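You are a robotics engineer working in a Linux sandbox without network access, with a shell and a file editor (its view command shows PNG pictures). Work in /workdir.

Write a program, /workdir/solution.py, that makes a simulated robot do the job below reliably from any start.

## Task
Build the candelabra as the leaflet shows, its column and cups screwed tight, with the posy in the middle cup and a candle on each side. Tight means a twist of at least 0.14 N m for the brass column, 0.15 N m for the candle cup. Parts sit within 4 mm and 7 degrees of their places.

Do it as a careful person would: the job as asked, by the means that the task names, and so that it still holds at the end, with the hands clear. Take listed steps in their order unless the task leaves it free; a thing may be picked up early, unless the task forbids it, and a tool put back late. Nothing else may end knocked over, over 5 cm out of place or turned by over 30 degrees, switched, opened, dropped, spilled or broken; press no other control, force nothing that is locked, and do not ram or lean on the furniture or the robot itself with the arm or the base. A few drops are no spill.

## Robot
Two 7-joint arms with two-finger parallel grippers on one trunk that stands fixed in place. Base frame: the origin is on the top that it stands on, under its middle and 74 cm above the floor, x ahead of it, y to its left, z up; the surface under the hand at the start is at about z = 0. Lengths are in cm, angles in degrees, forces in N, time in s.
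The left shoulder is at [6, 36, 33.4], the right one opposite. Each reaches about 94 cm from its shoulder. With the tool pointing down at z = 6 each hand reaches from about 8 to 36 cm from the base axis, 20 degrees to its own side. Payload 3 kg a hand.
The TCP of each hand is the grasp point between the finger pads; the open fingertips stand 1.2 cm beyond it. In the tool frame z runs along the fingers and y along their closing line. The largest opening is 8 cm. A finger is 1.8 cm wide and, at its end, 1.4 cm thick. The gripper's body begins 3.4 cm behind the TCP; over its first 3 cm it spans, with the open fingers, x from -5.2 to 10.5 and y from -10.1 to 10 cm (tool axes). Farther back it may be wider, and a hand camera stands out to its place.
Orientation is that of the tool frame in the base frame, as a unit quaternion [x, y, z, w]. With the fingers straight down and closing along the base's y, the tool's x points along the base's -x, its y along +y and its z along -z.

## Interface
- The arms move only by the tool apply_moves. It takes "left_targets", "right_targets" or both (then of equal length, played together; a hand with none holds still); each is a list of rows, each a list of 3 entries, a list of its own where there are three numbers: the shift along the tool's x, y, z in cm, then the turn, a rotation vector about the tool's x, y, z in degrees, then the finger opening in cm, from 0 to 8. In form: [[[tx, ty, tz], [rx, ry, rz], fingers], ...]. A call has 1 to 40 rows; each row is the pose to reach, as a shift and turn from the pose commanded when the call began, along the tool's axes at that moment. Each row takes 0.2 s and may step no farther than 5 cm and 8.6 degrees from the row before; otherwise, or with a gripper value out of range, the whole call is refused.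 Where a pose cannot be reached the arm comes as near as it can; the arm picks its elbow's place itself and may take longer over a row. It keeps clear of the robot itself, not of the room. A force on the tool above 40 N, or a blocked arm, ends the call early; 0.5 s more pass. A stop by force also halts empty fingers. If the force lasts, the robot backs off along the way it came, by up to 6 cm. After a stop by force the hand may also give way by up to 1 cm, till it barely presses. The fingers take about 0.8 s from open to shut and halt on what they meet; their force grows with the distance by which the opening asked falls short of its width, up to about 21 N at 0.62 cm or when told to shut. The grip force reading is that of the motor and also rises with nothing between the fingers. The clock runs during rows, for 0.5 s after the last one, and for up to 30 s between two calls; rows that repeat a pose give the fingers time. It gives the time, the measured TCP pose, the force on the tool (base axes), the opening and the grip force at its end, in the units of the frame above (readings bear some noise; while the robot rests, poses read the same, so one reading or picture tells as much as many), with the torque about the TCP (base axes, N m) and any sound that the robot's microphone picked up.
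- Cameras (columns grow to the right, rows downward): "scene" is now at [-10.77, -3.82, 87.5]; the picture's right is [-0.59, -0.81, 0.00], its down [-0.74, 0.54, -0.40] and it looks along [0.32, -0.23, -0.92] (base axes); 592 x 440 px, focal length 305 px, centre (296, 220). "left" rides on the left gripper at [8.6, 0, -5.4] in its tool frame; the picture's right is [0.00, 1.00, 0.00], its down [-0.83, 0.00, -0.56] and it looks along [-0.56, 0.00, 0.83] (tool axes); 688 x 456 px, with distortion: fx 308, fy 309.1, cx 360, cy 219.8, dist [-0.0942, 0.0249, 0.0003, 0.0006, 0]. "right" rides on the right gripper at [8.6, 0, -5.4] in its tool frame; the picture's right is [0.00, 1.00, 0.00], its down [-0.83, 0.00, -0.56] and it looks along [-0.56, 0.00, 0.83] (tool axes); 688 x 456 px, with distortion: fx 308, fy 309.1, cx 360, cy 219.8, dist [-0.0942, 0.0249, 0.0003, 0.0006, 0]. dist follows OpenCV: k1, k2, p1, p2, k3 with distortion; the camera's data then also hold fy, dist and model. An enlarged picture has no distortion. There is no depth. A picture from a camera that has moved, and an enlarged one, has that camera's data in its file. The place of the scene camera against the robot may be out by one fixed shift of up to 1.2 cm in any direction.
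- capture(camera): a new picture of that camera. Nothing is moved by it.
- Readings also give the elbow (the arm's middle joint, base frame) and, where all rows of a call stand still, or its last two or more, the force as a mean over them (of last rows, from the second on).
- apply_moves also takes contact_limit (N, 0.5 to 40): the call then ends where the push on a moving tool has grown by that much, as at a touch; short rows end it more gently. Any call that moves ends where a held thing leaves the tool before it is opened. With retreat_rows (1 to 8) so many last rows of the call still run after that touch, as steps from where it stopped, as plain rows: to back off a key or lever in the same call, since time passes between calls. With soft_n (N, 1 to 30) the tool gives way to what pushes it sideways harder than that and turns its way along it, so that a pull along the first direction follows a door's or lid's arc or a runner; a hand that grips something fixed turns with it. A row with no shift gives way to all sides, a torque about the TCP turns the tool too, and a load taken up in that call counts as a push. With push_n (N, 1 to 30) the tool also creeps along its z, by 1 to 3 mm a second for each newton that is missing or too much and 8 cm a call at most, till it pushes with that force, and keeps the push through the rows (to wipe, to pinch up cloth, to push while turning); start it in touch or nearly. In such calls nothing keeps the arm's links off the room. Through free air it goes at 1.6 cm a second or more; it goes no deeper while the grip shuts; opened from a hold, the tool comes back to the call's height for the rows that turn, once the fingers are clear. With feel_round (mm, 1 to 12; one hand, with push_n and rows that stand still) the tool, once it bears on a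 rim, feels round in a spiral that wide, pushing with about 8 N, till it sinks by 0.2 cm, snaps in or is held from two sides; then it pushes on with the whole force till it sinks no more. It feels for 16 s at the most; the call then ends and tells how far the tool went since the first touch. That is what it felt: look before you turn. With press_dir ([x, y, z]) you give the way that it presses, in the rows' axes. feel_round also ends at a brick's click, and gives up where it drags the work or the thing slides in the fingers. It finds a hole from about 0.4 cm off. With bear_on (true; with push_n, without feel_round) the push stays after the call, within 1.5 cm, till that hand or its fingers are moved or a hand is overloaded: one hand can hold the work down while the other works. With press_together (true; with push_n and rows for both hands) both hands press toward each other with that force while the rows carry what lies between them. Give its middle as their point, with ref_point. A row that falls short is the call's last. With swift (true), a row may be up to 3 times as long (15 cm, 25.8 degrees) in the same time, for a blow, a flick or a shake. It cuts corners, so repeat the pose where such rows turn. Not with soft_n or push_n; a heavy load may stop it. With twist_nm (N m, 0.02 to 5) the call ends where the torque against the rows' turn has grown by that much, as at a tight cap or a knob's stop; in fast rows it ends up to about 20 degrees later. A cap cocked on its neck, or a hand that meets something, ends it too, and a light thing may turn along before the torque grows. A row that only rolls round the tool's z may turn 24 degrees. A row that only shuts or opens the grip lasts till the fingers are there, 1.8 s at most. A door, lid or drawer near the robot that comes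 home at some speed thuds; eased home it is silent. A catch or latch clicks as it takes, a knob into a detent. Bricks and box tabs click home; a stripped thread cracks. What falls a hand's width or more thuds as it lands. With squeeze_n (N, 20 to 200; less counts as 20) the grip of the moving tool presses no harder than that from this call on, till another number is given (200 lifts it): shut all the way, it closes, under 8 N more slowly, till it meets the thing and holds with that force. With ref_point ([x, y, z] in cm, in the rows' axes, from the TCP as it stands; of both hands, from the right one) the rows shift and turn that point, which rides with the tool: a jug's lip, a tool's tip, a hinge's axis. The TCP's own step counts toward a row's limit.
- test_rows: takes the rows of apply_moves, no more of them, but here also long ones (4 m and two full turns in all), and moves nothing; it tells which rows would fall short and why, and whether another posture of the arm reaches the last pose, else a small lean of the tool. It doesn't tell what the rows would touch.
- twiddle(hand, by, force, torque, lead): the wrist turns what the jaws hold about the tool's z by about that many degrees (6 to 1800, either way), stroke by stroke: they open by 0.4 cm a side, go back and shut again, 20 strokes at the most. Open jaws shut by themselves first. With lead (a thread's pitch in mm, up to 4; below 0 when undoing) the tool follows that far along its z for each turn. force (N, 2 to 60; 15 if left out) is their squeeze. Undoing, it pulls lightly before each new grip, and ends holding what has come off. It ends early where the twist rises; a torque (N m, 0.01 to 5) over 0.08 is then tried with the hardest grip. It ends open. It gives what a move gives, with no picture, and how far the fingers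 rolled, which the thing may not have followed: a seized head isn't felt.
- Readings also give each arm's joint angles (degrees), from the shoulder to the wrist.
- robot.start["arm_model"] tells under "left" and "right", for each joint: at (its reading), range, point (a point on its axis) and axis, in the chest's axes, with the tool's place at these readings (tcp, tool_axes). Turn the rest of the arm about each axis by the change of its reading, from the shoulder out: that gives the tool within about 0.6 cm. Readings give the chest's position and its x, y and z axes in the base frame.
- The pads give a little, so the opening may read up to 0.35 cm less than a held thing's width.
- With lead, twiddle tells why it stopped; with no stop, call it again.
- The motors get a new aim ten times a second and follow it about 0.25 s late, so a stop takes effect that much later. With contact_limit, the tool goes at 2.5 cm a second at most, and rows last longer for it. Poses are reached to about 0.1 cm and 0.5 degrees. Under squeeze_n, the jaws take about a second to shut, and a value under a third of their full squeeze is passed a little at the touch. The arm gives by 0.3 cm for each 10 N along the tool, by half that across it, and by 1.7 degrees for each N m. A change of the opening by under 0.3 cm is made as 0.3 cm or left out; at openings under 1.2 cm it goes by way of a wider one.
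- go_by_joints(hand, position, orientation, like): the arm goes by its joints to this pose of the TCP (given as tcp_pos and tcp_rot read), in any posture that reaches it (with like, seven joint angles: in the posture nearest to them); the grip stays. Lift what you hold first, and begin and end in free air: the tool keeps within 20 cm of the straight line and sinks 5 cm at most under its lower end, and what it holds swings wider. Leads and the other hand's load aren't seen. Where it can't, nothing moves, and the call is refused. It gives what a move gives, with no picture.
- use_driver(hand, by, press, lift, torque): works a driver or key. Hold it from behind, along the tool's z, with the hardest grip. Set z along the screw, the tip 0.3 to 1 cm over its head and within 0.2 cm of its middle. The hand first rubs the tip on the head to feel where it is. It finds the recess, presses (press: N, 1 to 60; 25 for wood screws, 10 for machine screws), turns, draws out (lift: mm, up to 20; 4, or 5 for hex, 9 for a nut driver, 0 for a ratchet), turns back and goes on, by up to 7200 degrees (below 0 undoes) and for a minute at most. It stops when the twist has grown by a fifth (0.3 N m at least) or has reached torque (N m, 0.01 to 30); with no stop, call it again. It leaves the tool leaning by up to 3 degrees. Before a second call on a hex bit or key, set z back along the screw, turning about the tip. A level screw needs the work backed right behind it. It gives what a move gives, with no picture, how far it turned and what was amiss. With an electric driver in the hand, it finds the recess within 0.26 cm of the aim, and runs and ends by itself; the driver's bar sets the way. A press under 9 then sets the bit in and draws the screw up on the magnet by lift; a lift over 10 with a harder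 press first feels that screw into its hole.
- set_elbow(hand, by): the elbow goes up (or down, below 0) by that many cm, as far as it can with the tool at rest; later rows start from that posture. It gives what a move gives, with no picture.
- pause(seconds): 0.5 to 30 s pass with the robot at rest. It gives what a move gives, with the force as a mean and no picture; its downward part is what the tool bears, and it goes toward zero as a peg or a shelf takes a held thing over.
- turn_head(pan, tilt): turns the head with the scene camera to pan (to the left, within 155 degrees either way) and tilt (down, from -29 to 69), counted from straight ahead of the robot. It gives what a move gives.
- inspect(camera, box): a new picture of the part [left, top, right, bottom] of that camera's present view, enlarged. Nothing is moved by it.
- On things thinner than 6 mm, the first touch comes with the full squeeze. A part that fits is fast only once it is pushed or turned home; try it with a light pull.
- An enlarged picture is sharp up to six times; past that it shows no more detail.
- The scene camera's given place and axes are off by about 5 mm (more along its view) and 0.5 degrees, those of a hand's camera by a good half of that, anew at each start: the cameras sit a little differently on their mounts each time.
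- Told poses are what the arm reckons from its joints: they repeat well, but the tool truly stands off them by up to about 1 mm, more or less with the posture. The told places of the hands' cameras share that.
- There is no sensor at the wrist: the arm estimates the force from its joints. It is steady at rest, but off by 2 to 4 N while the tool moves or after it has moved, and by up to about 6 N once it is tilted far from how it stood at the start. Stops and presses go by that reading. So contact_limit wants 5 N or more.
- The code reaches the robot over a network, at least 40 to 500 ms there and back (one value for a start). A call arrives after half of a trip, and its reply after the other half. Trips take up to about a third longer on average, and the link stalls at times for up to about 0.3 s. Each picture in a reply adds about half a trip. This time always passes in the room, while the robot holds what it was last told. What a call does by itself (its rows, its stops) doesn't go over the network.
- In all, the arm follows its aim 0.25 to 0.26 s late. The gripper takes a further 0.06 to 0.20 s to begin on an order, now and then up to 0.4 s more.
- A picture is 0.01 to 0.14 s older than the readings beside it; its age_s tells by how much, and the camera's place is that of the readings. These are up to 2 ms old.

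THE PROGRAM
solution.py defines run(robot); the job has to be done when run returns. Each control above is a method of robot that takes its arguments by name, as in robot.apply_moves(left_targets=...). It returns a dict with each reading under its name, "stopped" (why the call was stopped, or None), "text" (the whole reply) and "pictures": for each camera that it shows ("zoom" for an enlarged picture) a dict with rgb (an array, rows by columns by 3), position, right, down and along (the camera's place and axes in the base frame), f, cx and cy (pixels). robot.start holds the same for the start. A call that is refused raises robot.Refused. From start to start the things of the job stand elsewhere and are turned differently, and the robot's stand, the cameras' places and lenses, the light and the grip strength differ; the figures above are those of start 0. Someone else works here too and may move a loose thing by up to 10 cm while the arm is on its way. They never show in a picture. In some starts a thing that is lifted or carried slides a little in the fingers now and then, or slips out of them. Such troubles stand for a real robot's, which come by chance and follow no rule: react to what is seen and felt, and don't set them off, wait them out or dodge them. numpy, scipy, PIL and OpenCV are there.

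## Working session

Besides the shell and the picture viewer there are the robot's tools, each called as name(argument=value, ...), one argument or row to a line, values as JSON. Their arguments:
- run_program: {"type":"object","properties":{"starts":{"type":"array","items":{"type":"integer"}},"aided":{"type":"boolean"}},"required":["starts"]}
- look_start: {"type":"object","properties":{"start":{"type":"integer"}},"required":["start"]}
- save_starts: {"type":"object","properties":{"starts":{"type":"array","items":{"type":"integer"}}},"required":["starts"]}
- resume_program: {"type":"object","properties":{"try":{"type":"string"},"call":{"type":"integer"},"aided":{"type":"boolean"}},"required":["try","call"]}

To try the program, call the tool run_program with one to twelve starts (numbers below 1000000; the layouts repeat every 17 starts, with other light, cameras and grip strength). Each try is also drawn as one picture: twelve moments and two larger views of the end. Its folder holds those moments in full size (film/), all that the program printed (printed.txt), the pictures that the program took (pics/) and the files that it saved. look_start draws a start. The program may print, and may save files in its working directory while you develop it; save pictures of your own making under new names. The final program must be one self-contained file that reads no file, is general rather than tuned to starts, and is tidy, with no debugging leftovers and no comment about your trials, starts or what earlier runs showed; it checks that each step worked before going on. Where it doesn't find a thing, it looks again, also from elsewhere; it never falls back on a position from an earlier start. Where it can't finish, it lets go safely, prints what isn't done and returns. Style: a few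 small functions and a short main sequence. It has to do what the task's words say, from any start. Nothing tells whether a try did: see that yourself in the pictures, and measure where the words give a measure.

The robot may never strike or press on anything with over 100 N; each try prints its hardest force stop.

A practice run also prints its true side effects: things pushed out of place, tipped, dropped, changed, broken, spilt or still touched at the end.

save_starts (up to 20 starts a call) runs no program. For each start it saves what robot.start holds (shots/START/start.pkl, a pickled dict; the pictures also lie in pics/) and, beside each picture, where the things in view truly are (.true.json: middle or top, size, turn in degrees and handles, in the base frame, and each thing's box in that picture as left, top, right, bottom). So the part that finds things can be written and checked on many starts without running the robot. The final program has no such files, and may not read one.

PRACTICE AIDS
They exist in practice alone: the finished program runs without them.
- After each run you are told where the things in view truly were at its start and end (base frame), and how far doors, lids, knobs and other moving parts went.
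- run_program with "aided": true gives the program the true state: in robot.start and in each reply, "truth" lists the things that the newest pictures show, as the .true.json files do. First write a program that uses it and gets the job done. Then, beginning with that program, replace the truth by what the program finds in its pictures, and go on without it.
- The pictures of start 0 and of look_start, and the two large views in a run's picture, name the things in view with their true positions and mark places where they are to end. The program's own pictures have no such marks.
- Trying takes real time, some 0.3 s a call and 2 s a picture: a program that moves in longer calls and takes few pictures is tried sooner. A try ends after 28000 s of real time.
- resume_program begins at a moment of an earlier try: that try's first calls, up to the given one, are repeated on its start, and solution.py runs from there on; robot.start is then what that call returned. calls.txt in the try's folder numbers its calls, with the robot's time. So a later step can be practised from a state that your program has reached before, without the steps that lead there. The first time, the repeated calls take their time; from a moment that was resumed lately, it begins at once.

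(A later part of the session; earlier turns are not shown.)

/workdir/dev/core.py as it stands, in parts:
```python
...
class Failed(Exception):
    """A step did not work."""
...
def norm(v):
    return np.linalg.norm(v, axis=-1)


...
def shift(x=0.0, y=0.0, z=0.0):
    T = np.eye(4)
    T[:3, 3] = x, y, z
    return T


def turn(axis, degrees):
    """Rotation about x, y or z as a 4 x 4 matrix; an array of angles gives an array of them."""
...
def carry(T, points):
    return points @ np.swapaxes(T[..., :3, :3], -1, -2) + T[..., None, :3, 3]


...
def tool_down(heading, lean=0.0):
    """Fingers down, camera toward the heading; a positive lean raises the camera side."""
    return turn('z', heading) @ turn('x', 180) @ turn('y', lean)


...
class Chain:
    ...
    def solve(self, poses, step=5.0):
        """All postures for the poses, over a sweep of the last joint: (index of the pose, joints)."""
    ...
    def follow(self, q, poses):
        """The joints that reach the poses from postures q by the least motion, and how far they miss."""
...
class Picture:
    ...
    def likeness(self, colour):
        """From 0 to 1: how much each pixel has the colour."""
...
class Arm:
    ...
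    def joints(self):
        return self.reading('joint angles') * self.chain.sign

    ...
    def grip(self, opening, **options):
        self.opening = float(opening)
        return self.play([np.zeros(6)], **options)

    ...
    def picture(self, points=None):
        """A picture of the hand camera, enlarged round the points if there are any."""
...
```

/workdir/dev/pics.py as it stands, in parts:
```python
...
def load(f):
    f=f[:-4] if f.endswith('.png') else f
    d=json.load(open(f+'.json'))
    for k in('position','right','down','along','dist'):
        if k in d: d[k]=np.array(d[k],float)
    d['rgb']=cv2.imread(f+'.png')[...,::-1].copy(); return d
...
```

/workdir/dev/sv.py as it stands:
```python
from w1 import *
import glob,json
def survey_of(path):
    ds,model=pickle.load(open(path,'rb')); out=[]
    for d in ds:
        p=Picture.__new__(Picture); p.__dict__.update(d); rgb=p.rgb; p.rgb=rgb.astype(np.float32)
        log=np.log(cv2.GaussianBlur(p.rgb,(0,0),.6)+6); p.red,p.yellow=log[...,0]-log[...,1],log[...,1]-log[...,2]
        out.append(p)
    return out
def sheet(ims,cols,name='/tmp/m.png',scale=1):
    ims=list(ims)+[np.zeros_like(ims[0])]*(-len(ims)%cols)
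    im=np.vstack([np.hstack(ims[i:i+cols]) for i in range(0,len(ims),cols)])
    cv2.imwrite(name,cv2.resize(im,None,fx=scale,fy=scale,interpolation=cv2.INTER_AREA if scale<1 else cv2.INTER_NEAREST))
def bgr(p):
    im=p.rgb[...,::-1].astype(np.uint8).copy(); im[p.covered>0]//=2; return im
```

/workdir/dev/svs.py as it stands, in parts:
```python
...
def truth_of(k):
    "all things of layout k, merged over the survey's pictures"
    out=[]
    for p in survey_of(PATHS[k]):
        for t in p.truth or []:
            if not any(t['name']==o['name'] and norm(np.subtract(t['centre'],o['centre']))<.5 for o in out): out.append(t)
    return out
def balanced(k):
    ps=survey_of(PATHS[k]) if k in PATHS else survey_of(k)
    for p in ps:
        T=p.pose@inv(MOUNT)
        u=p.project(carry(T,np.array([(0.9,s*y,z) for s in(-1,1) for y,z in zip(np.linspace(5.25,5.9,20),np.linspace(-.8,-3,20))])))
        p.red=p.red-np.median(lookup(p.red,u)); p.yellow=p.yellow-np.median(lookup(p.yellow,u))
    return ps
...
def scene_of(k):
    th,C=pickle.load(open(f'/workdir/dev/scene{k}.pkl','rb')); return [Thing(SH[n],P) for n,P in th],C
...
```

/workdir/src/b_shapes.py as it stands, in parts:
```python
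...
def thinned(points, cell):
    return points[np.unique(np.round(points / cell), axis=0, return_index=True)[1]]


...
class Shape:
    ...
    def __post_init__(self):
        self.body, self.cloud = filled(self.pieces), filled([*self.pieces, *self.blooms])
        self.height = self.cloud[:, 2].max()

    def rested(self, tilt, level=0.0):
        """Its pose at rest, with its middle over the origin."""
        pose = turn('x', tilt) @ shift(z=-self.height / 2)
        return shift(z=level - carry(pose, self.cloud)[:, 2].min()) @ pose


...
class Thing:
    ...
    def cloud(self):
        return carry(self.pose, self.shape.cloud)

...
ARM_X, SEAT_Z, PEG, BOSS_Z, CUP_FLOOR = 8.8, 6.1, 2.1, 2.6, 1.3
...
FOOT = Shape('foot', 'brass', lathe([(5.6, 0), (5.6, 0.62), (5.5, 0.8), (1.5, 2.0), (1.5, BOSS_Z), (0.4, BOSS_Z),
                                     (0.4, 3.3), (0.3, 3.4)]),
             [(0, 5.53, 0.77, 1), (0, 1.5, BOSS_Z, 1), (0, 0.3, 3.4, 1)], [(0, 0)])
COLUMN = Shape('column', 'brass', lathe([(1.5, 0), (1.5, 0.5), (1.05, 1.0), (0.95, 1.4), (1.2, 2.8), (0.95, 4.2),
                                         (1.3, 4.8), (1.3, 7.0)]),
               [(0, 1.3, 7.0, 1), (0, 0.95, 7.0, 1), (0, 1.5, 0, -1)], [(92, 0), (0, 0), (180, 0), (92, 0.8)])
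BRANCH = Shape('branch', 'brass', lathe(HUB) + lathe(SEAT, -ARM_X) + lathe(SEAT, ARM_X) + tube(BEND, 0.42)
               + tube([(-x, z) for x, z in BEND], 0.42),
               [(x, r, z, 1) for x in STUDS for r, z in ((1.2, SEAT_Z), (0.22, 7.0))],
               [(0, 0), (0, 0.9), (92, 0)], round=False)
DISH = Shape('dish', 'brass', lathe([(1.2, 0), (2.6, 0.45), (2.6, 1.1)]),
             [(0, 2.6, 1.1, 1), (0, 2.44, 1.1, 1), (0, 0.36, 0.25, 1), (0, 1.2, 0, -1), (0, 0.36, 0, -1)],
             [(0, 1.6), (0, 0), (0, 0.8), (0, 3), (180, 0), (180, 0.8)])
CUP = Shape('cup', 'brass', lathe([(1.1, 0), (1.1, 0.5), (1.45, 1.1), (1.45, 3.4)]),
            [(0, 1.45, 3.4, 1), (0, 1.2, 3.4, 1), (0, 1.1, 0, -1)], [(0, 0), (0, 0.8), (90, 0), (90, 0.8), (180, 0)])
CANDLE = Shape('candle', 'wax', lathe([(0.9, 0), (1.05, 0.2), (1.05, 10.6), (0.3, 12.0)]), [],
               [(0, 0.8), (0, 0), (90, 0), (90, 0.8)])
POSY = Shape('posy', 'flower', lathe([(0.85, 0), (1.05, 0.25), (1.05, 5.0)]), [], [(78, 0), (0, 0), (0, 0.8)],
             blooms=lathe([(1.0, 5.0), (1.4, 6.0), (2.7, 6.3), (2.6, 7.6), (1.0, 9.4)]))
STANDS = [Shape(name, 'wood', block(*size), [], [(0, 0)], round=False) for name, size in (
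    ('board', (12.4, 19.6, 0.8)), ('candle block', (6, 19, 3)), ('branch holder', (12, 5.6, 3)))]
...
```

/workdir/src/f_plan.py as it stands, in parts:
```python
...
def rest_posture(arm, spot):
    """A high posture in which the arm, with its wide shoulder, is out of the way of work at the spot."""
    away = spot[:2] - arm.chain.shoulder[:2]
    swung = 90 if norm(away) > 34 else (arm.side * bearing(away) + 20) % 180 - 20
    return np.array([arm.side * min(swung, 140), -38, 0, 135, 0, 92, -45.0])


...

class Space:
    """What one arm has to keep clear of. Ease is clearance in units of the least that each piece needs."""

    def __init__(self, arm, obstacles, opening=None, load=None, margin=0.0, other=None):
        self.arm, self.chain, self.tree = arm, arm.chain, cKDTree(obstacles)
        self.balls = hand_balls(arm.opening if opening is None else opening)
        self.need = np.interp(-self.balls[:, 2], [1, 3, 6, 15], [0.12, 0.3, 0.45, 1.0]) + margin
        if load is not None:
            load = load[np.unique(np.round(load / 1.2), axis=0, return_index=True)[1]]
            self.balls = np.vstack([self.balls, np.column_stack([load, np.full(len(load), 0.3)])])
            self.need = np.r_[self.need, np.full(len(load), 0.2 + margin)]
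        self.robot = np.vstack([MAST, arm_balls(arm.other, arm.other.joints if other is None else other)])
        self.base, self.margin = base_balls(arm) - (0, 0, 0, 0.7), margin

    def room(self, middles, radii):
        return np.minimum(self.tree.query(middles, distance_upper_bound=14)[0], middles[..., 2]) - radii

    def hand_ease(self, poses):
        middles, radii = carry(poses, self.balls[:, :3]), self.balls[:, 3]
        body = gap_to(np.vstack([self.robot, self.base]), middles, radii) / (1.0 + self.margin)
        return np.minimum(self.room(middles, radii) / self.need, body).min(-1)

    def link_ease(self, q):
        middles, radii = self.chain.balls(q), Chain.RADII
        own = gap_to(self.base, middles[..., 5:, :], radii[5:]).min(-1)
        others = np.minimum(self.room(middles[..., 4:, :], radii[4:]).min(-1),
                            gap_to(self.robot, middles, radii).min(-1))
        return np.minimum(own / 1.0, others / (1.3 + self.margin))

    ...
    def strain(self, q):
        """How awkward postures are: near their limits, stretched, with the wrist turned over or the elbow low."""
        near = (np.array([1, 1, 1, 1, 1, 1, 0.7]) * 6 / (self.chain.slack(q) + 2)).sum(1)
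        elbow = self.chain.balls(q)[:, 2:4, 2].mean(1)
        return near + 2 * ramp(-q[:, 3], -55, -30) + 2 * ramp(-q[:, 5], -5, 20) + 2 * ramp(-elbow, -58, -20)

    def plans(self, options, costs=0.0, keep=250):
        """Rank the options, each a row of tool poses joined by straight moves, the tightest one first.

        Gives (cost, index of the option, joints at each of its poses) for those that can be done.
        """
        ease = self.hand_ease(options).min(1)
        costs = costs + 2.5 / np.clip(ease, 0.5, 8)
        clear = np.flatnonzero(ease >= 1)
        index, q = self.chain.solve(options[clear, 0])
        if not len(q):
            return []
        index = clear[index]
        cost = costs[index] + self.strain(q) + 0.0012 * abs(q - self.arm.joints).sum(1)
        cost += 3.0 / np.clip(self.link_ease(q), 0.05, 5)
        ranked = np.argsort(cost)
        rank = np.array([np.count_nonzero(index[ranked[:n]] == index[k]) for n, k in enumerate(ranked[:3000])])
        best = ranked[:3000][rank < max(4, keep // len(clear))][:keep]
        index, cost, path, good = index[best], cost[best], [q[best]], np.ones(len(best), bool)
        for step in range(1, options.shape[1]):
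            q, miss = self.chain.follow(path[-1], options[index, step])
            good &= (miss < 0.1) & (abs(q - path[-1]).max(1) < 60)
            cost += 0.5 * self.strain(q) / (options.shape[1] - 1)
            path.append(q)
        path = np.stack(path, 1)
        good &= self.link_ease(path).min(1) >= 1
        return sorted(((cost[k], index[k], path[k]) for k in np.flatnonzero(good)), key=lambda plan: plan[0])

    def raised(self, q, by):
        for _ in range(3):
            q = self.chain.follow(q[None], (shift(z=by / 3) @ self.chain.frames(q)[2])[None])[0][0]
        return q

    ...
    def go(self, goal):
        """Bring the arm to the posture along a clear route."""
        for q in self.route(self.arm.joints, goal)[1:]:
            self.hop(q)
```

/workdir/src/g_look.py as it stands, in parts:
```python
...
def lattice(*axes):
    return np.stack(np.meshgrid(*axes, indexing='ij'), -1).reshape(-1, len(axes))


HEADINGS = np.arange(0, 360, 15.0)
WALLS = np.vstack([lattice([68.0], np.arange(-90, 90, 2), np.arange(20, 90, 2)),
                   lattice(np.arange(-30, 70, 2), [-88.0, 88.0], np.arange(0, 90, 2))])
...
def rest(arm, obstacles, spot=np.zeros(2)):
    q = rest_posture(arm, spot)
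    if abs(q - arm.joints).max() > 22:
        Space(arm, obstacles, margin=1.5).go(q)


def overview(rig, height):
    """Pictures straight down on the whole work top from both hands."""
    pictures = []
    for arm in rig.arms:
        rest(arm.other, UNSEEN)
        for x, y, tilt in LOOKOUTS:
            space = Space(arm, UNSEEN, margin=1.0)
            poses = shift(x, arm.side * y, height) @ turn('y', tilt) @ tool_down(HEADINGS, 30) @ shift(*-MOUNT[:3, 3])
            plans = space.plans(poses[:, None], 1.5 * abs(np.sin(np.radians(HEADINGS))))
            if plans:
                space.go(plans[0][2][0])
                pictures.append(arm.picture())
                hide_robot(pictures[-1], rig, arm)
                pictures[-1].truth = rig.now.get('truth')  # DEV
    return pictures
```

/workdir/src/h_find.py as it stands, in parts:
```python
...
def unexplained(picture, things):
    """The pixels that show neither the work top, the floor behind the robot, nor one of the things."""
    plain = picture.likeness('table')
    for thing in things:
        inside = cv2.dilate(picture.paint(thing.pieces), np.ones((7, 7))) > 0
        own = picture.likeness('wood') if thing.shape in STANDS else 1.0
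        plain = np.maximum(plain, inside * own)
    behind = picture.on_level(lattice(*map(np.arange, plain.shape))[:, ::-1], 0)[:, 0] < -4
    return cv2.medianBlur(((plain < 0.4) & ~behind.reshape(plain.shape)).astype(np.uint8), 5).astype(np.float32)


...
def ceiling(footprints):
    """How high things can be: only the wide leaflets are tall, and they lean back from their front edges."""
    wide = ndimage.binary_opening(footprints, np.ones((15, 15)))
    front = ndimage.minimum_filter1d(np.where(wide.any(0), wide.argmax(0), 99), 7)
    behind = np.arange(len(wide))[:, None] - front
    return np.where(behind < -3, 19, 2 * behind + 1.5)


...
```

View /tmp/m.png

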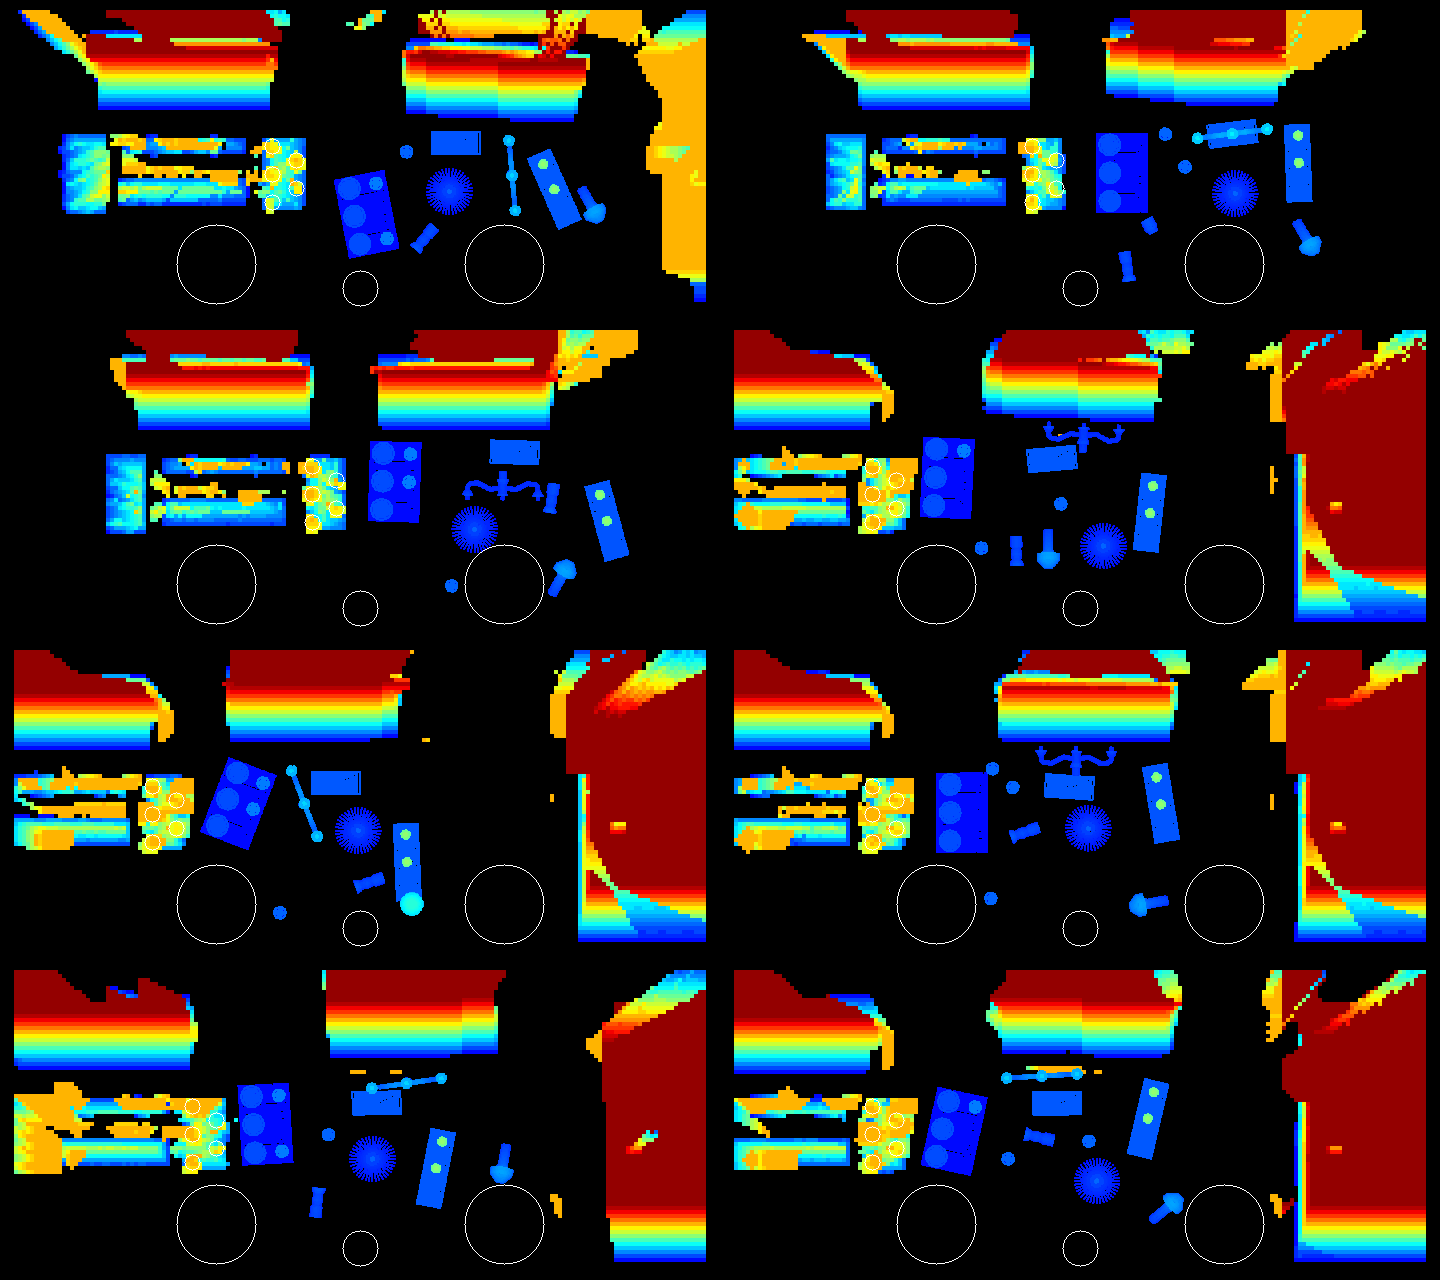

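```bash
cd /workdir && python3 - <<'E'
s=open('src/h_find.py').read()
s=s.replace("own = picture.likeness('wood') if thing.shape in STANDS else 1.0","own = 1.0 if thing.shape is POSY else 1 - picture.likeness('flower')").replace("behind < -3, 19","behind < -6, 19")
open('src/h_find.py','w').write(s)
E
./build; (./py /tmp/d.py 0 1 2 3 4 5 6 7 8 > /tmp/o1 &  ./py /tmp/d.py 9 10 11 12 13 14 15 16 > /tmp/o2; wait);  ./py -c "
from svs import *
for k in range(17):
    th,C=scene_of(k); print(k,[round(C[norm(C[:,:2]-t['centre'][:2])<2.2,2].max(),0) for t in truth_of(k) if abs(t['centre'][2]-8.8)<.3])"
cp /tmp/d.py dev/dtest.py; grep -l "strokes\|rolled" runs/*/printed.txt; for f in runs/01[1-4]*/printed.txt; do echo == $f; cut -c1-330 $f | tail -12; done
```

```text
0 [np.float64(18.0), np.float64(18.0), np.float64(18.0), np.float64(18.0), np.float64(18.0)]
1 [np.float64(18.0), np.float64(18.0), np.float64(18.0), np.float64(16.0), np.float64(18.0)]
2 [np.float64(18.0), np.float64(18.0), np.float64(18.0), np.float64(18.0), np.float64(18.0)]
3 [np.float64(18.0), np.float64(18.0), np.float64(18.0), np.float64(18.0), np.float64(18.0)]
4 [np.float64(18.0), np.float64(18.0), np.float64(18.0), np.float64(18.0), np.float64(18.0)]
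5 [np.float64(18.0), np.float64(18.0), np.float64(18.0), np.float64(18.0), np.float64(18.0)]
6 [np.float64(18.0), np.float64(18.0), np.float64(18.0), np.float64(18.0), np.float64(18.0)]
7 [np.float64(18.0), np.float64(18.0), np.float64(18.0), np.float64(18.0), np.float64(18.0)]
8 [np.float64(18.0), np.float64(18.0), np.float64(18.0), np.float64(18.0), np.float64(18.0)]
9 [np.float64(18.0), np.float64(18.0), np.float64(18.0), np.float64(18.0), np.float64(18.0)]
10 [np.float64(18.0), np.float64(18.0), np.float64(18.0), np.float64(18.0), np.float64(18.0)]
11 [np.float64(18.0), np.float64(18.0), np.float64(18.0), np.float64(18.0), np.float64(18.0)]
12 [np.float64(18.0), np.float64(18.0), np.float64(18.0), np.float64(18.0), np.float64(18.0)]
13 [np.float64(18.0), np.float64(18.0), np.float64(18.0), np.float64(18.0), np.float64(18.0)]
14 [np.float64(18.0), np.float64(18.0), np.float64(18.0), np.float64(18.0), np.float64(18.0)]
15 [np.float64(18.0), np.float64(18.0), np.float64(18.0), np.float64(18.0), np.float64(18.0)]
16 [np.float64(18.0), np.float64(18.0), np.float64(18.0), np.float64(18.0), np.float64(18.0)]
runs/012_start13/printed.txt
runs/013_start13/printed.txt
runs/024_start13/printed.txt
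== runs/011_start13/printed.txt
shut t 53.9 [23.   15.99  1.5 ] F [ 0.4  0.  -1. ] T [0.03 0.22 0.04] gap 2.58 37.5 j7 -190.9 
lift t 55.2 [23.   15.99 13.5 ] F [ 1.7  1.3 -4.3] T [-0.03  0.28 -0.02] gap 2.58 36.7 j7 -195.1 
2.378996474890176 15 [[ 40.  37.  17. 123.  70.  62.  25.]
 [ 39.  31.  18. 126.  70.  64.  28.]
 [ 38.  25.  18. 128.  70.  66.  32.]]
way [[  53.   29.   24.  109.  -25.   69. -195.]
 [  38.   25.   18.  128.   70.   66.   32.]]
hop REF [ 38.  25.  18. 128.  70.  66.  32.] [20.14 13.92 13.89] [-0.8   0.46 -0.39]  it found no way there; nothing moved
 sub ok None [  50.   28.   23.  114.   -2.   68. -138.] [19.81 12.5  11.83] at [  50.   28.   22.  114.   -1.   68. -139.] t 57.5
 sub ok None [ 46.  27.  21. 119.  22.  67. -82.] [17.48 11.58 11.83] at [ 48.  27.  19. 118.  23.  68. -82.] t 59.6
 sub ok None [ 42.  26.  20. 123.  46.  67. -25.] [17.35 12.49 12.79] at [ 41.  27.  21. 123.  46.  66. -25.] t 61.7
 sub ok None [ 38.  25.  18. 128.  70.  66.  32.] [20.14 13.92 13.89] at [ 39.  25.  18. 128.  70.  66.  32.] t 63.8
== runs/012_start13/printed.txt
 locate foot [24.82 -2.19  0.1 ] [0. 0. 0.] q 0.91
 inhand column [-0.    0.   -0.01 -0.14  0.03 -0.  ] [0.03 0.   5.96] q 0.95
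over t 43.3 [24.77 -2.19  9.66] F [ 0.   1.3 -2.5] T [-0.14  0.18  0.03] gap 2.55 37.4 j7 -114.7 
touch t 44.6 [24.73 -2.19  9.09] F [-0.3  0.7 -4. ] T [-0.01  0.06 -0.01] gap 2.55 36.7 j7 -113.0 stopped in row 1 (right hand): the force on the tool changed by as much as was asked; the commanded pose now lies on the row's line, as far along as the tool got
bottom z 3.1286060651129626
roll t 46.1 [24.75 -2.14  9.07] F [-1.1 -1.4  2.5] T [ 0.02  0.11 -0.05] gap 2.55 37.0 j7 -69.3 
roll t 47.7 [24.79 -2.15  9.06] F [-2.8  1.1  4.9] T [-0.1   0.03  0.03] gap 2.55 37.0 j7 -25.1 
roll t 48.9 [24.83 -2.17  9.05] F [2.9 0.1 2.3] T [-0.09  0.16 -0.01] gap 2.55 36.7 j7 19.2 
[([24.8, -2.2, 6.6], -65.0, 0)] [([24.8, -2.2, 1.7], -92.0, 0)]
tw t 98.9 [24.75 -2.22  8.73] F [-0.9  1.1 -1.3] T [-0.14 -0.05  0.05] gap 4.03 0.0 j7 22.6 
   > left_mean force: [0.26, -1.34, -1.6] | right_mean force: [-0.88, 0.97, -1.35] | fingers rolled: 720.0 | strokes: 5
[([24.8, -2.2, 6.3], -63.0, 0)] [([24.8, -2.2, 1.7], -92.0, 0)]
== runs/013_start13/printed.txt
stopped: the twist at the wrist rose to the torque asked for
   > left_mean force: [0.11, -0.92, -1.7] | right_mean force: [-1.15, 0.88, -1.16] | fingers rolled: 572.0 | strokes: 5 | stopped: the twist at the wrist rose to the torque asked for
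146.6 the twist at the wrist rose to the torque asked for [24.8, -2.15, 8.44]
[('candelabra foot', [24.7, -2.2, 1.7], -95.0), ('brass column', [24.7, -2.2, 6.1], 70.0)]

   > left_mean force: [0.18, -0.98, -1.91] | right_mean force: [-0.96, 0.43, -0.04] | fingers rolled: 2.0 | strokes: 2 | stopped: the twist at the wrist rose to the torque asked for
159.1 the twist at the wrist rose to the torque asked for [24.78, -2.17, 8.41]
[('candelabra foot', [24.7, -2.2, 1.7], -97.0), ('brass column', [24.7, -2.2, 6.1], 65.0)]

   > left_mean force: [0.11, -0.99, -1.94] | right_mean force: [-0.2, 1.46, -1.54] | fingers rolled: 1.0 | strokes: 2 | stopped: the twist at the wrist rose to the torque asked for
171.3 the twist at the wrist rose to the torque asked for [24.78, -2.19, 8.37]
[('candelabra foot', [24.7, -2.3, 1.7], -99.0), ('brass column', [24.7, -2.3, 6.1], 64.0)]
== runs/014_start13/printed.txt
[([24.7, -2.2, 6.1], 58.0, 0)] [([24.7, -2.2, 1.7], -104.0, 0)]
-5 Tz 0.02 -0.01 F [ 0.1  0.9 -1.9] lag 0.2 
5 Tz -0.03 -0.01 F [ 0.6  1.2 -2.3] lag -0.01 
tw t 195.2 [24.79 -2.13  8.48] F [-0.3  1.7 -1.6] T [-0.18  0.2  -0.1 ] gap 2.55 36.4 j7 29.7 stopped in row 2 (right hand): the torque grew by the amount asked; the commanded pose is now the measured one
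 t 196.2 [24.79 -2.13  8.47] F [ 0.   1.5 -1.8] T [-0.18  0.12  0.  ] gap 4.03 0.0 j7 29.3 
-5 Tz -0.02 -0.01 F [-0.3  0.9 -1.5] lag -0.47 
5 Tz 0.0 -0.06 F [-0.6  0.9 -1.8] lag -0.58 
push t 202.6 [24.79 -2.13  8.46] F [-2.5 -2.2  8.8] T [-0.19  0.06  0.01] gap 2.55 37.0 j7 29.3 
push t 207.0 [24.92 -2.07  8.43] F [ 3.6 -3.6 10.6] T [-0.02 -0.03  0.55] gap 2.58 36.8 j7 38.1 
1 Tz 0.48 0.4 F [ 0.9 -4.1 11.5] lag -0.17 
1 Tz 0.49 0.43 F [ 3.4 -3.5 10.6] lag 0.0 
[([24.7, -2.2, 6.1], 57.0, 0)] [([24.7, -2.2, 1.7], -105.0, 0)]
```

```bash
cd /workdir && python3 - <<'E'
s=open('src/f_plan.py').read()
old=s[s.index("    def plans(self"):s.index("    def raised(self")]
new='''    def plans(self, options, costs=0.0, groups=None):
        """For each group of options the best that can be done. An option is a row of tool poses joined by straight
        moves, the tightest one first. Gives {group: Plan}."""
        groups = np.zeros(len(options), int) if groups is None else groups
        ease = self.hand_ease(options[:, 0])
        ease[ease >= 1] = self.hand_ease(options[ease >= 1]).min(1)
        costs = costs + 2.5 / np.clip(ease, 0.5, 8)
        clear = np.flatnonzero(ease >= 1)
        index, q = self.chain.solve(options[clear, 0], 8.0)
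        if not len(q):
            return {}
        index = clear[index]
        cost = costs[index] + self.strain(q) + 0.001 * abs(q - self.arm.joints).sum(1)
        cost += 3.0 / np.clip(self.link_ease(q), 0.05, 5)
        best = least(cost, index, 4)
        best = best[least(cost[best], groups[index[best]], max(16, 200 // (groups.max() + 1)))]
        index, cost, path, good = index[best], cost[best], [q[best]], np.ones(len(best), bool)
        for step in range(1, options.shape[1]):
            q, miss = self.chain.follow(path[-1], options[index, step])
            good &= (miss < 0.1) & (abs(q - path[-1]).max(1) < 60)
            cost += 0.7 * self.strain(q) / (options.shape[1] - 1)
            path.append(q)
        path = np.stack(path, 1)
        good &= self.link_ease(path).min(1) >= 1
        return {groups[index[k]]: Plan(cost[k], index[k], options[index[k]], path[k])
                for k in np.argsort(-cost) if good[k]}

'''
s=s.replace(old,new)
s=s.replace('''class Space:
''','''def least(costs, groups, count):
    """The indices of the so many least costs in each group."""
    order = np.lexsort([costs, groups])
    return order[np.arange(len(order)) - np.searchsorted(groups[order], groups[order]) < count]


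@dataclass(eq=False)
class Plan:
    cost: float
    option: int
    poses: np.ndarray
    joints: np.ndarray


class Space:
''')
s=s.replace("self.arm, self.chain, self.tree = arm, arm.chain, cKDTree(obstacles)","self.arm, self.chain = arm, arm.chain\n        self.tree = cKDTree(obstacles, balanced_tree=False, compact_nodes=True)")
s=s.replace("load = load[np.unique(np.round(load / 1.2), axis=0, return_index=True)[1]]","load = thinned(load, 1.2)")
s=s.replace("""        return np.minimum(self.tree.query(middles, distance_upper_bound=14)[0], middles[..., 2]) - radii
""","""        nearest = self.tree.query(middles, eps=0.02, distance_upper_bound=12)[0]
        return np.minimum(nearest, middles[..., 2]) - radii
""")
open('src/f_plan.py','w').write(s)
s=open('src/g_look.py').read()
s=s.replace("space.go(plans[0][2][0])","space.go(plans[0].joints[0])")
open('src/g_look.py','w').write(s)
s=open('src/b_shapes.py').read()
s=s.replace('''        self.height = self.cloud[:, 2].max()
''','''        self.height = self.cloud[:, 2].max()
        self.skin = self.cloud[cKDTree(self.cloud).query_ball_point(self.cloud, 0.6, return_length=True) < 18]
''') if False else s
open('src/b_shapes.py','w').write(s)
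E
cat > src/i_scene.py <<'E'


# ---------------------------------------------------------------- the work top

LEVELS = {FOOT: 0.0, COLUMN: BOSS_Z, BRANCH: BOSS_Z + COLUMN.height - PEG}
LEVELS[DISH] = LEVELS[BRANCH] + SEAT_Z
LEVELS[CUP] = LEVELS[DISH] + 0.25
LEVELS[CANDLE] = LEVELS[POSY] = LEVELS[CUP] + CUP_FLOOR
LEFT, MIDDLE, RIGHT = -ARM_X, 0.0, ARM_X
STEPS = [(FOOT, MIDDLE), (COLUMN, MIDDLE), (BRANCH, MIDDLE), (DISH, MIDDLE), (DISH, LEFT), (DISH, RIGHT),
         (CUP, LEFT), (CUP, RIGHT), (CUP, MIDDLE), (POSY, MIDDLE), (CANDLE, LEFT), (CANDLE, RIGHT)]


@dataclass(eq=False)
class Scene:
    """What is known of the top. site: the candelabra's place, with x along the branch; built: its steps so far."""
    rig: Rig
    clutter: np.ndarray
    stands: list
    loose: list
    built: list
    site: np.ndarray

    def place(self, step):
        return Thing(step[0], self.site @ shift(step[1], 0, LEVELS[step[0]]))

    @property
    def things(self):
        return self.stands + self.loose + [self.place(step) for step in self.built]

    def obstacles(self, without=None):
        return np.vstack([self.clutter] + [thing.cloud for thing in self.things if thing is not without])

    def space(self, arm, spot, obstacles, opening):
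        """The arm's space for work at the spot, with the other arm at rest."""
        return Space(arm, obstacles, opening, other=rest_posture(arm.other, spot))
E
cat > src/j_grips.py <<'E'


# ---------------------------------------------------------------- choosing grips and ways

@dataclass(eq=False)
class Grip:
    pose: np.ndarray  # of the tool, in the part's frame
    width: float
    cost: float
    fits: bool  # whether the part can be put in its place with it


def grips(z, width, leans, back=0.0, spin=0, cost=0.0, fits=True):
    """Grips across the part's axis at the height z, with the fingers leaning away from that axis."""
    return [Grip(turn('z', spin) @ shift(z=z) @ tool_down(0, lean) @ shift(z=-back), width, cost + abs(lean) / 90, fits)
            for lean in leans]


def both(*leans):
    return [sign * lean for lean in leans for sign in (1, -1)]


GRIPS = {
    FOOT: grips(3.25, 3.0, [0, 10, -10]),
    COLUMN: grips(6.0, 2.6, [0]) + grips(5.9, 2.6, both(20, 45, 60, 75, 90, 110), fits=False)
    + [Grip(shift(z=3.5) @ turn('x', 90) @ tool_down(0), 7.0, 3.0, False)],
    BRANCH: grips(4.3, 1.8, [0, 15, -15]) + grips(5.95, 2.4, [0] + both(20, 50, 65, 80, 95), 0.5, 90, 1.0)
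    + grips(2.5, 2.5, both(60, 75, 90, 105, 120), 0.2, 90, 1.0, False),
    DISH: grips(1.0, 5.2, [0] + both(15, 30)),
    CUP: grips(2.5, 2.9, [0]) + grips(2.3, 2.9, both(15, 30, 45, 60, 75, 90, 110), 0.2, fits=False),
    CANDLE: grips(9.6, 2.1, [0] + both(20, 40)) + grips(7.5, 2.1, both(60, 75, 90, 110), cost=0.5),
    POSY: grips(3.9, 2.1, both(65, 75, 85, 95), 0.5) + grips(3.0, 2.1, both(65, 80, 110), 0.5, cost=1.0, fits=False),
}
HOVER, RISE, SPARE, ROLLS = 6.0, 5.0, 1.7, np.array([-45, -22, 0, 22, 45])


def opening_for(width):
    return min(width + SPARE, 8.0)


def ways(scene, shape, poses, obstacles, grips, rolled=False):
    """How the arms can take the shape from one of the poses or leave it there: {(arm, grip): Plan}.

    A plan's poses: the grip, half drawn back, drawn back, lifted; if rolled, then the grip rolled by ROLLS.
    """
    spins = turn('z', HEADINGS if shape.round else [0, 180])
    found = {}
    for arm, width in itertools.product(scene.rig.arms, sorted({grip.width for grip in grips})):
        some = [grip for grip in grips if grip.width == width]
        tools = np.array([poses[:, None] @ spins @ grip.pose for grip in some]).reshape(-1, 4, 4)
        path = [tools, tools @ shift(z=-HOVER / 2), tools @ shift(z=-HOVER), shift(z=RISE) @ tools]
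        path += [tools @ turn('z', roll) for roll in np.r_[-22, ROLLS] if rolled]
        own = carry(poses[0], shape.cloud) if len(poses) == 1 else np.zeros((0, 3))
        space = scene.space(arm, poses[0, :3, 3], np.vstack([obstacles, own]), opening_for(width))
        askew = 4 * abs(tools[:, 2, 1])
        plans = space.plans(np.stack(path, 1), askew, np.arange(len(tools)) // (len(poses) * len(spins)))
        found.update({(arm, some[group]): plan for group, plan in plans.items()})
    return found


@dataclass(eq=False)
class Move:
    cost: float
    arm: Arm
    grip: Grip
    take: Plan
    leave: Plan


def cheapest(here, there):
    """The best move between two places, given the ways at each; or None."""
    moves = [Move(plan.cost + there[key].cost + key[1].cost, *key, plan, there[key])
             for key, plan in here.items() if key in there]
    return min(moves, key=lambda move: move.cost, default=None)


def open_spots(obstacles, count):
    """Spots on the bare top with the most room round them."""
    spots = lattice(np.arange(10, 44, 1.5), np.arange(-66, 66, 1.5))
    low = cKDTree(obstacles[:, :2]).query(spots)[0]
    tall = cKDTree(obstacles[obstacles[:, 2] > 5, :2]).query(spots)[0]
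    robot = np.minimum(norm(spots) - 6, norm(abs(spots) - [6, 36]) - 10)
    score = np.minimum(low, 8) + 0.5 * np.minimum(np.minimum(tall, robot), 14) - 0.03 * norm(spots - [26, 0])
    for _ in range(count):
        spot = spots[np.argmax(score)]
        score[norm(spots - spot) < 9] = -np.inf
        yield spot


def stations(shape, obstacles, upright):
    """Poses in which the shape can be put down for a new grip."""
    tilt = 0 if upright else max(rest[0] for rest in shape.rests if rest[0] < 100)
    tree = cKDTree(obstacles[:, :2])
    for spot in open_spots(obstacles, 4):
        for heading in [0] if upright else range(0, 360, 45):
            pose = shift(*spot) @ turn('z', heading) @ shape.rested(tilt)
            if tree.query(carry(pose, shape.cloud[::3])[:, :2])[0].min() > 1.2:
                yield pose


def next_move(scene, thing, there):
    """The first move on the thing's way to its place, where the ways are given; and whether it is the last."""
    shape, obstacles = thing.shape, scene.obstacles(thing)
    here = ways(scene, shape, thing.pose[None], obstacles, GRIPS[shape])
    if cheapest(here, there):
        return cheapest(here, there), True
    stops = []
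    for upright in [True] * (shape in (COLUMN, CUP, DISH)) + [False] * (shape not in (FOOT, DISH)) if here else []:
        stops += [ways(scene, shape, pose[None], obstacles, GRIPS[shape]) for pose in stations(shape, obstacles, upright)]
        firsts = [(cheapest(here, stop), stop) for stop in stops if cheapest(here, stop)]
        lasts = [(cheapest(stop, there), stop) for stop in stops if cheapest(stop, there)]
        chains = [[first, last] if a is b else [first, cheapest(a, b), last] for first, a in firsts for last, b in lasts]
        chains = [chain for chain in chains if all(chain)]
        if chains and (not upright or min(map(len, chains)) == 2):
            return min(chains, key=lambda chain: sum(move.cost + 5 for move in chain))[0], False
    raise Failed(f'no way to bring the {shape.name} to its place')
E
./build; cat > dev/mock.py <<'E'
from svs import *
import time,sys
def scene_for(k):
    class R: start=pickle.load(open(f'/workdir/shots/{k}/start.pkl','rb'))
    rig=Rig(R); th,C=scene_of(k)
    for a in rig.arms: rig.now[a.name+'_joint angles']=rest_posture(a,np.zeros(2))*a.chain.sign
    return Scene(rig,np.vstack([C,WALLS]),[t for t in th if t.shape in STANDS],[t for t in th if t.shape not in STANDS],[],np.eye(4))
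def gname(g): 
    return '(lean %.0f z%.1f)'%(np.degrees(np.arctan2(g.pose[2,0],-g.pose[2,2])),g.pose[2,3])
E
cat > /tmp/e.py <<'E'
from mock import *
for k in map(int,sys.argv[1:]):
    sc=scene_for(k); out=[]; t=time.time()
    for th in sc.loose:
        W=ways(sc,th.shape,th.pose[None],sc.obstacles(th),GRIPS[th.shape])
        fit=[p.cost for (a,g),p in W.items() if g.fits]
        out.append(f"{th.shape.name}:{len(W)}/{min([p.cost for p in W.values()],default=0):.1f}"+('' if fit else '*')+('' if W else ' NONE %s'%th.middle))
    print(k,'%.0fs'%(time.time()-t),*out)
E
(./py /tmp/e.py 0 1 2 3 4 5 6 7 8 > /tmp/o1 &  ./py /tmp/e.py 9 10 11 12 13 14 15 16 > /tmp/o2; wait); cat /tmp/o1 /tmp/o2
```

```text
0 11s foot:6/2.6 branch:11/3.7 dish:0/0.0* NONE [10.85 -0.14  2.13] dish:10/2.6 dish:10/2.3 column:0/0.0* NONE [ 12.36 -16.37   1.43] cup:14/2.5 cup:14/2.2 cup:12/2.2 candle:11/2.3 candle:7/2.8 posy:11/4.2
1 9s foot:5/4.4 branch:8/2.5 dish:10/2.2 dish:10/2.3 dish:10/2.2 column:1/4.5* cup:10/2.6* cup:12/2.9 cup:12/2.3 candle:8/2.4 candle:9/2.2 posy:12/5.5
2 10s foot:6/3.3 branch:12/2.4 dish:10/2.4 dish:10/2.6 dish:10/2.5 column:3/5.6* cup:12/2.6 cup:12/2.2 cup:12/2.4 candle:17/2.9 candle:17/2.2 posy:0/0.0* NONE [  8.85 -18.17   2.3 ]
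3 8s foot:6/2.4 branch:17/2.3 dish:10/2.7 dish:4/3.8 dish:8/3.0 column:6/3.7* cup:11/2.5 cup:12/2.3 cup:12/2.3 candle:16/2.6 candle:14/2.3 posy:0/0.0* NONE [  4.05 -19.7    2.31]
4 8s foot:1/7.7 branch:14/3.5 dish:10/2.4 dish:10/2.3 dish:10/2.5 column:0/0.0* NONE [ 27.33 -48.07   1.43] cup:14/2.3 cup:0/0.0* NONE [  5.41 -23.04   1.7 ] cup:12/2.3 candle:7/2.5 candle:8/2.2 posy:0/0.0* NONE [  7.3  -50.33   2.31]
5 7s foot:6/2.7 branch:2/3.4* dish:4/4.3 dish:7/3.2 dish:3/4.7 column:13/3.3* cup:14/2.3 cup:5/3.5* cup:12/2.2 candle:15/2.3 candle:16/2.3 posy:23/2.7
6 5s foot:5/3.4 branch:24/2.6 dish:2/5.0 dish:1/8.4 dish:4/3.6 column:16/3.3* cup:13/2.7 cup:12/2.3 cup:13/2.8 candle:17/2.2 candle:15/2.3 posy:0/0.0* NONE [ 18.28 -12.22   2.31]
7 7s foot:6/2.4 branch:13/2.2 dish:10/3.6 dish:10/2.8 dish:3/5.1 column:0/0.0* NONE [11.3  -2.51  1.42] cup:7/3.8* cup:11/2.8 cup:10/2.7 candle:9/2.6 candle:17/2.3 posy:0/0.0* NONE [  5.85 -13.09   4.7 ]
8 9s foot:6/2.6 branch:8/2.3 dish:8/3.7 dish:0/0.0* NONE [22.81 35.8   2.13] dish:10/3.1 column:14/3.2* cup:11/2.3 cup:14/2.3 cup:12/2.2 candle:17/2.3 candle:16/2.2 posy:8/7.1
9 10s foot:6/2.3 branch:16/2.3 dish:10/3.2 dish:10/2.9 dish:8/3.6 column:0/0.0* NONE [7.65 0.39 1.43] cup:0/0.0* NONE [15.64 23.24  1.44] cup:14/2.6 cup:12/2.3 candle:14/2.6 candle:16/2.3 posy:24/4.0
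10 8s foot:6/2.3 branch:14/2.3 dish:10/3.3 dish:8/3.2 dish:8/3.0 column:4/4.2* cup:12/2.6 cup:10/2.5 cup:1/4.9* candle:17/2.2 candle:17/2.4 posy:0/0.0* NONE [8.92 4.77 2.31]
11 6s foot:6/2.9 branch:18/2.3 dish:6/4.1 dish:9/3.0 dish:0/0.0* NONE [21.55 36.98  2.16] column:7/3.9* cup:14/2.7 cup:14/2.3 cup:3/3.8* candle:15/2.4 candle:16/2.2 posy:10/3.9
12 10s foot:6/2.4 branch:13/2.3 dish:7/3.7 dish:10/3.3 dish:10/2.9 column:2/4.7* cup:13/2.3 cup:14/2.2 cup:12/2.2 candle:15/2.4 candle:16/2.3 posy:10/4.5
13 9s foot:6/2.4 branch:6/2.5* dish:10/2.3 dish:10/3.2 dish:4/4.0 column:16/3.2* cup:3/4.5* cup:12/2.3 cup:12/2.3 candle:18/2.3 candle:16/2.3 posy:14/3.1
14 6s foot:6/2.5 branch:15/2.3 dish:6/4.1 dish:1/4.4 dish:0/0.0* NONE [36.09 35.54  2.16] column:0/0.0* NONE [ 1.46 23.24  1.42] cup:12/3.0* cup:12/2.3 cup:11/2.4 candle:17/2.3 candle:16/2.2 posy:24/2.5
15 8s foot:6/3.2 branch:8/3.4 dish:8/3.5 dish:10/3.0 dish:9/3.9 column:9/3.4* cup:14/2.3 cup:14/2.6 cup:12/2.2 candle:16/2.5 candle:17/2.3 posy:1/10.2
16 8s foot:6/3.0 branch:27/2.6 dish:10/3.1 dish:3/4.1 dish:1/6.3 column:6/4.9* cup:12/2.8 cup:13/2.3 cup:12/3.3 candle:17/2.2 candle:18/2.3 posy:18/2.9
```

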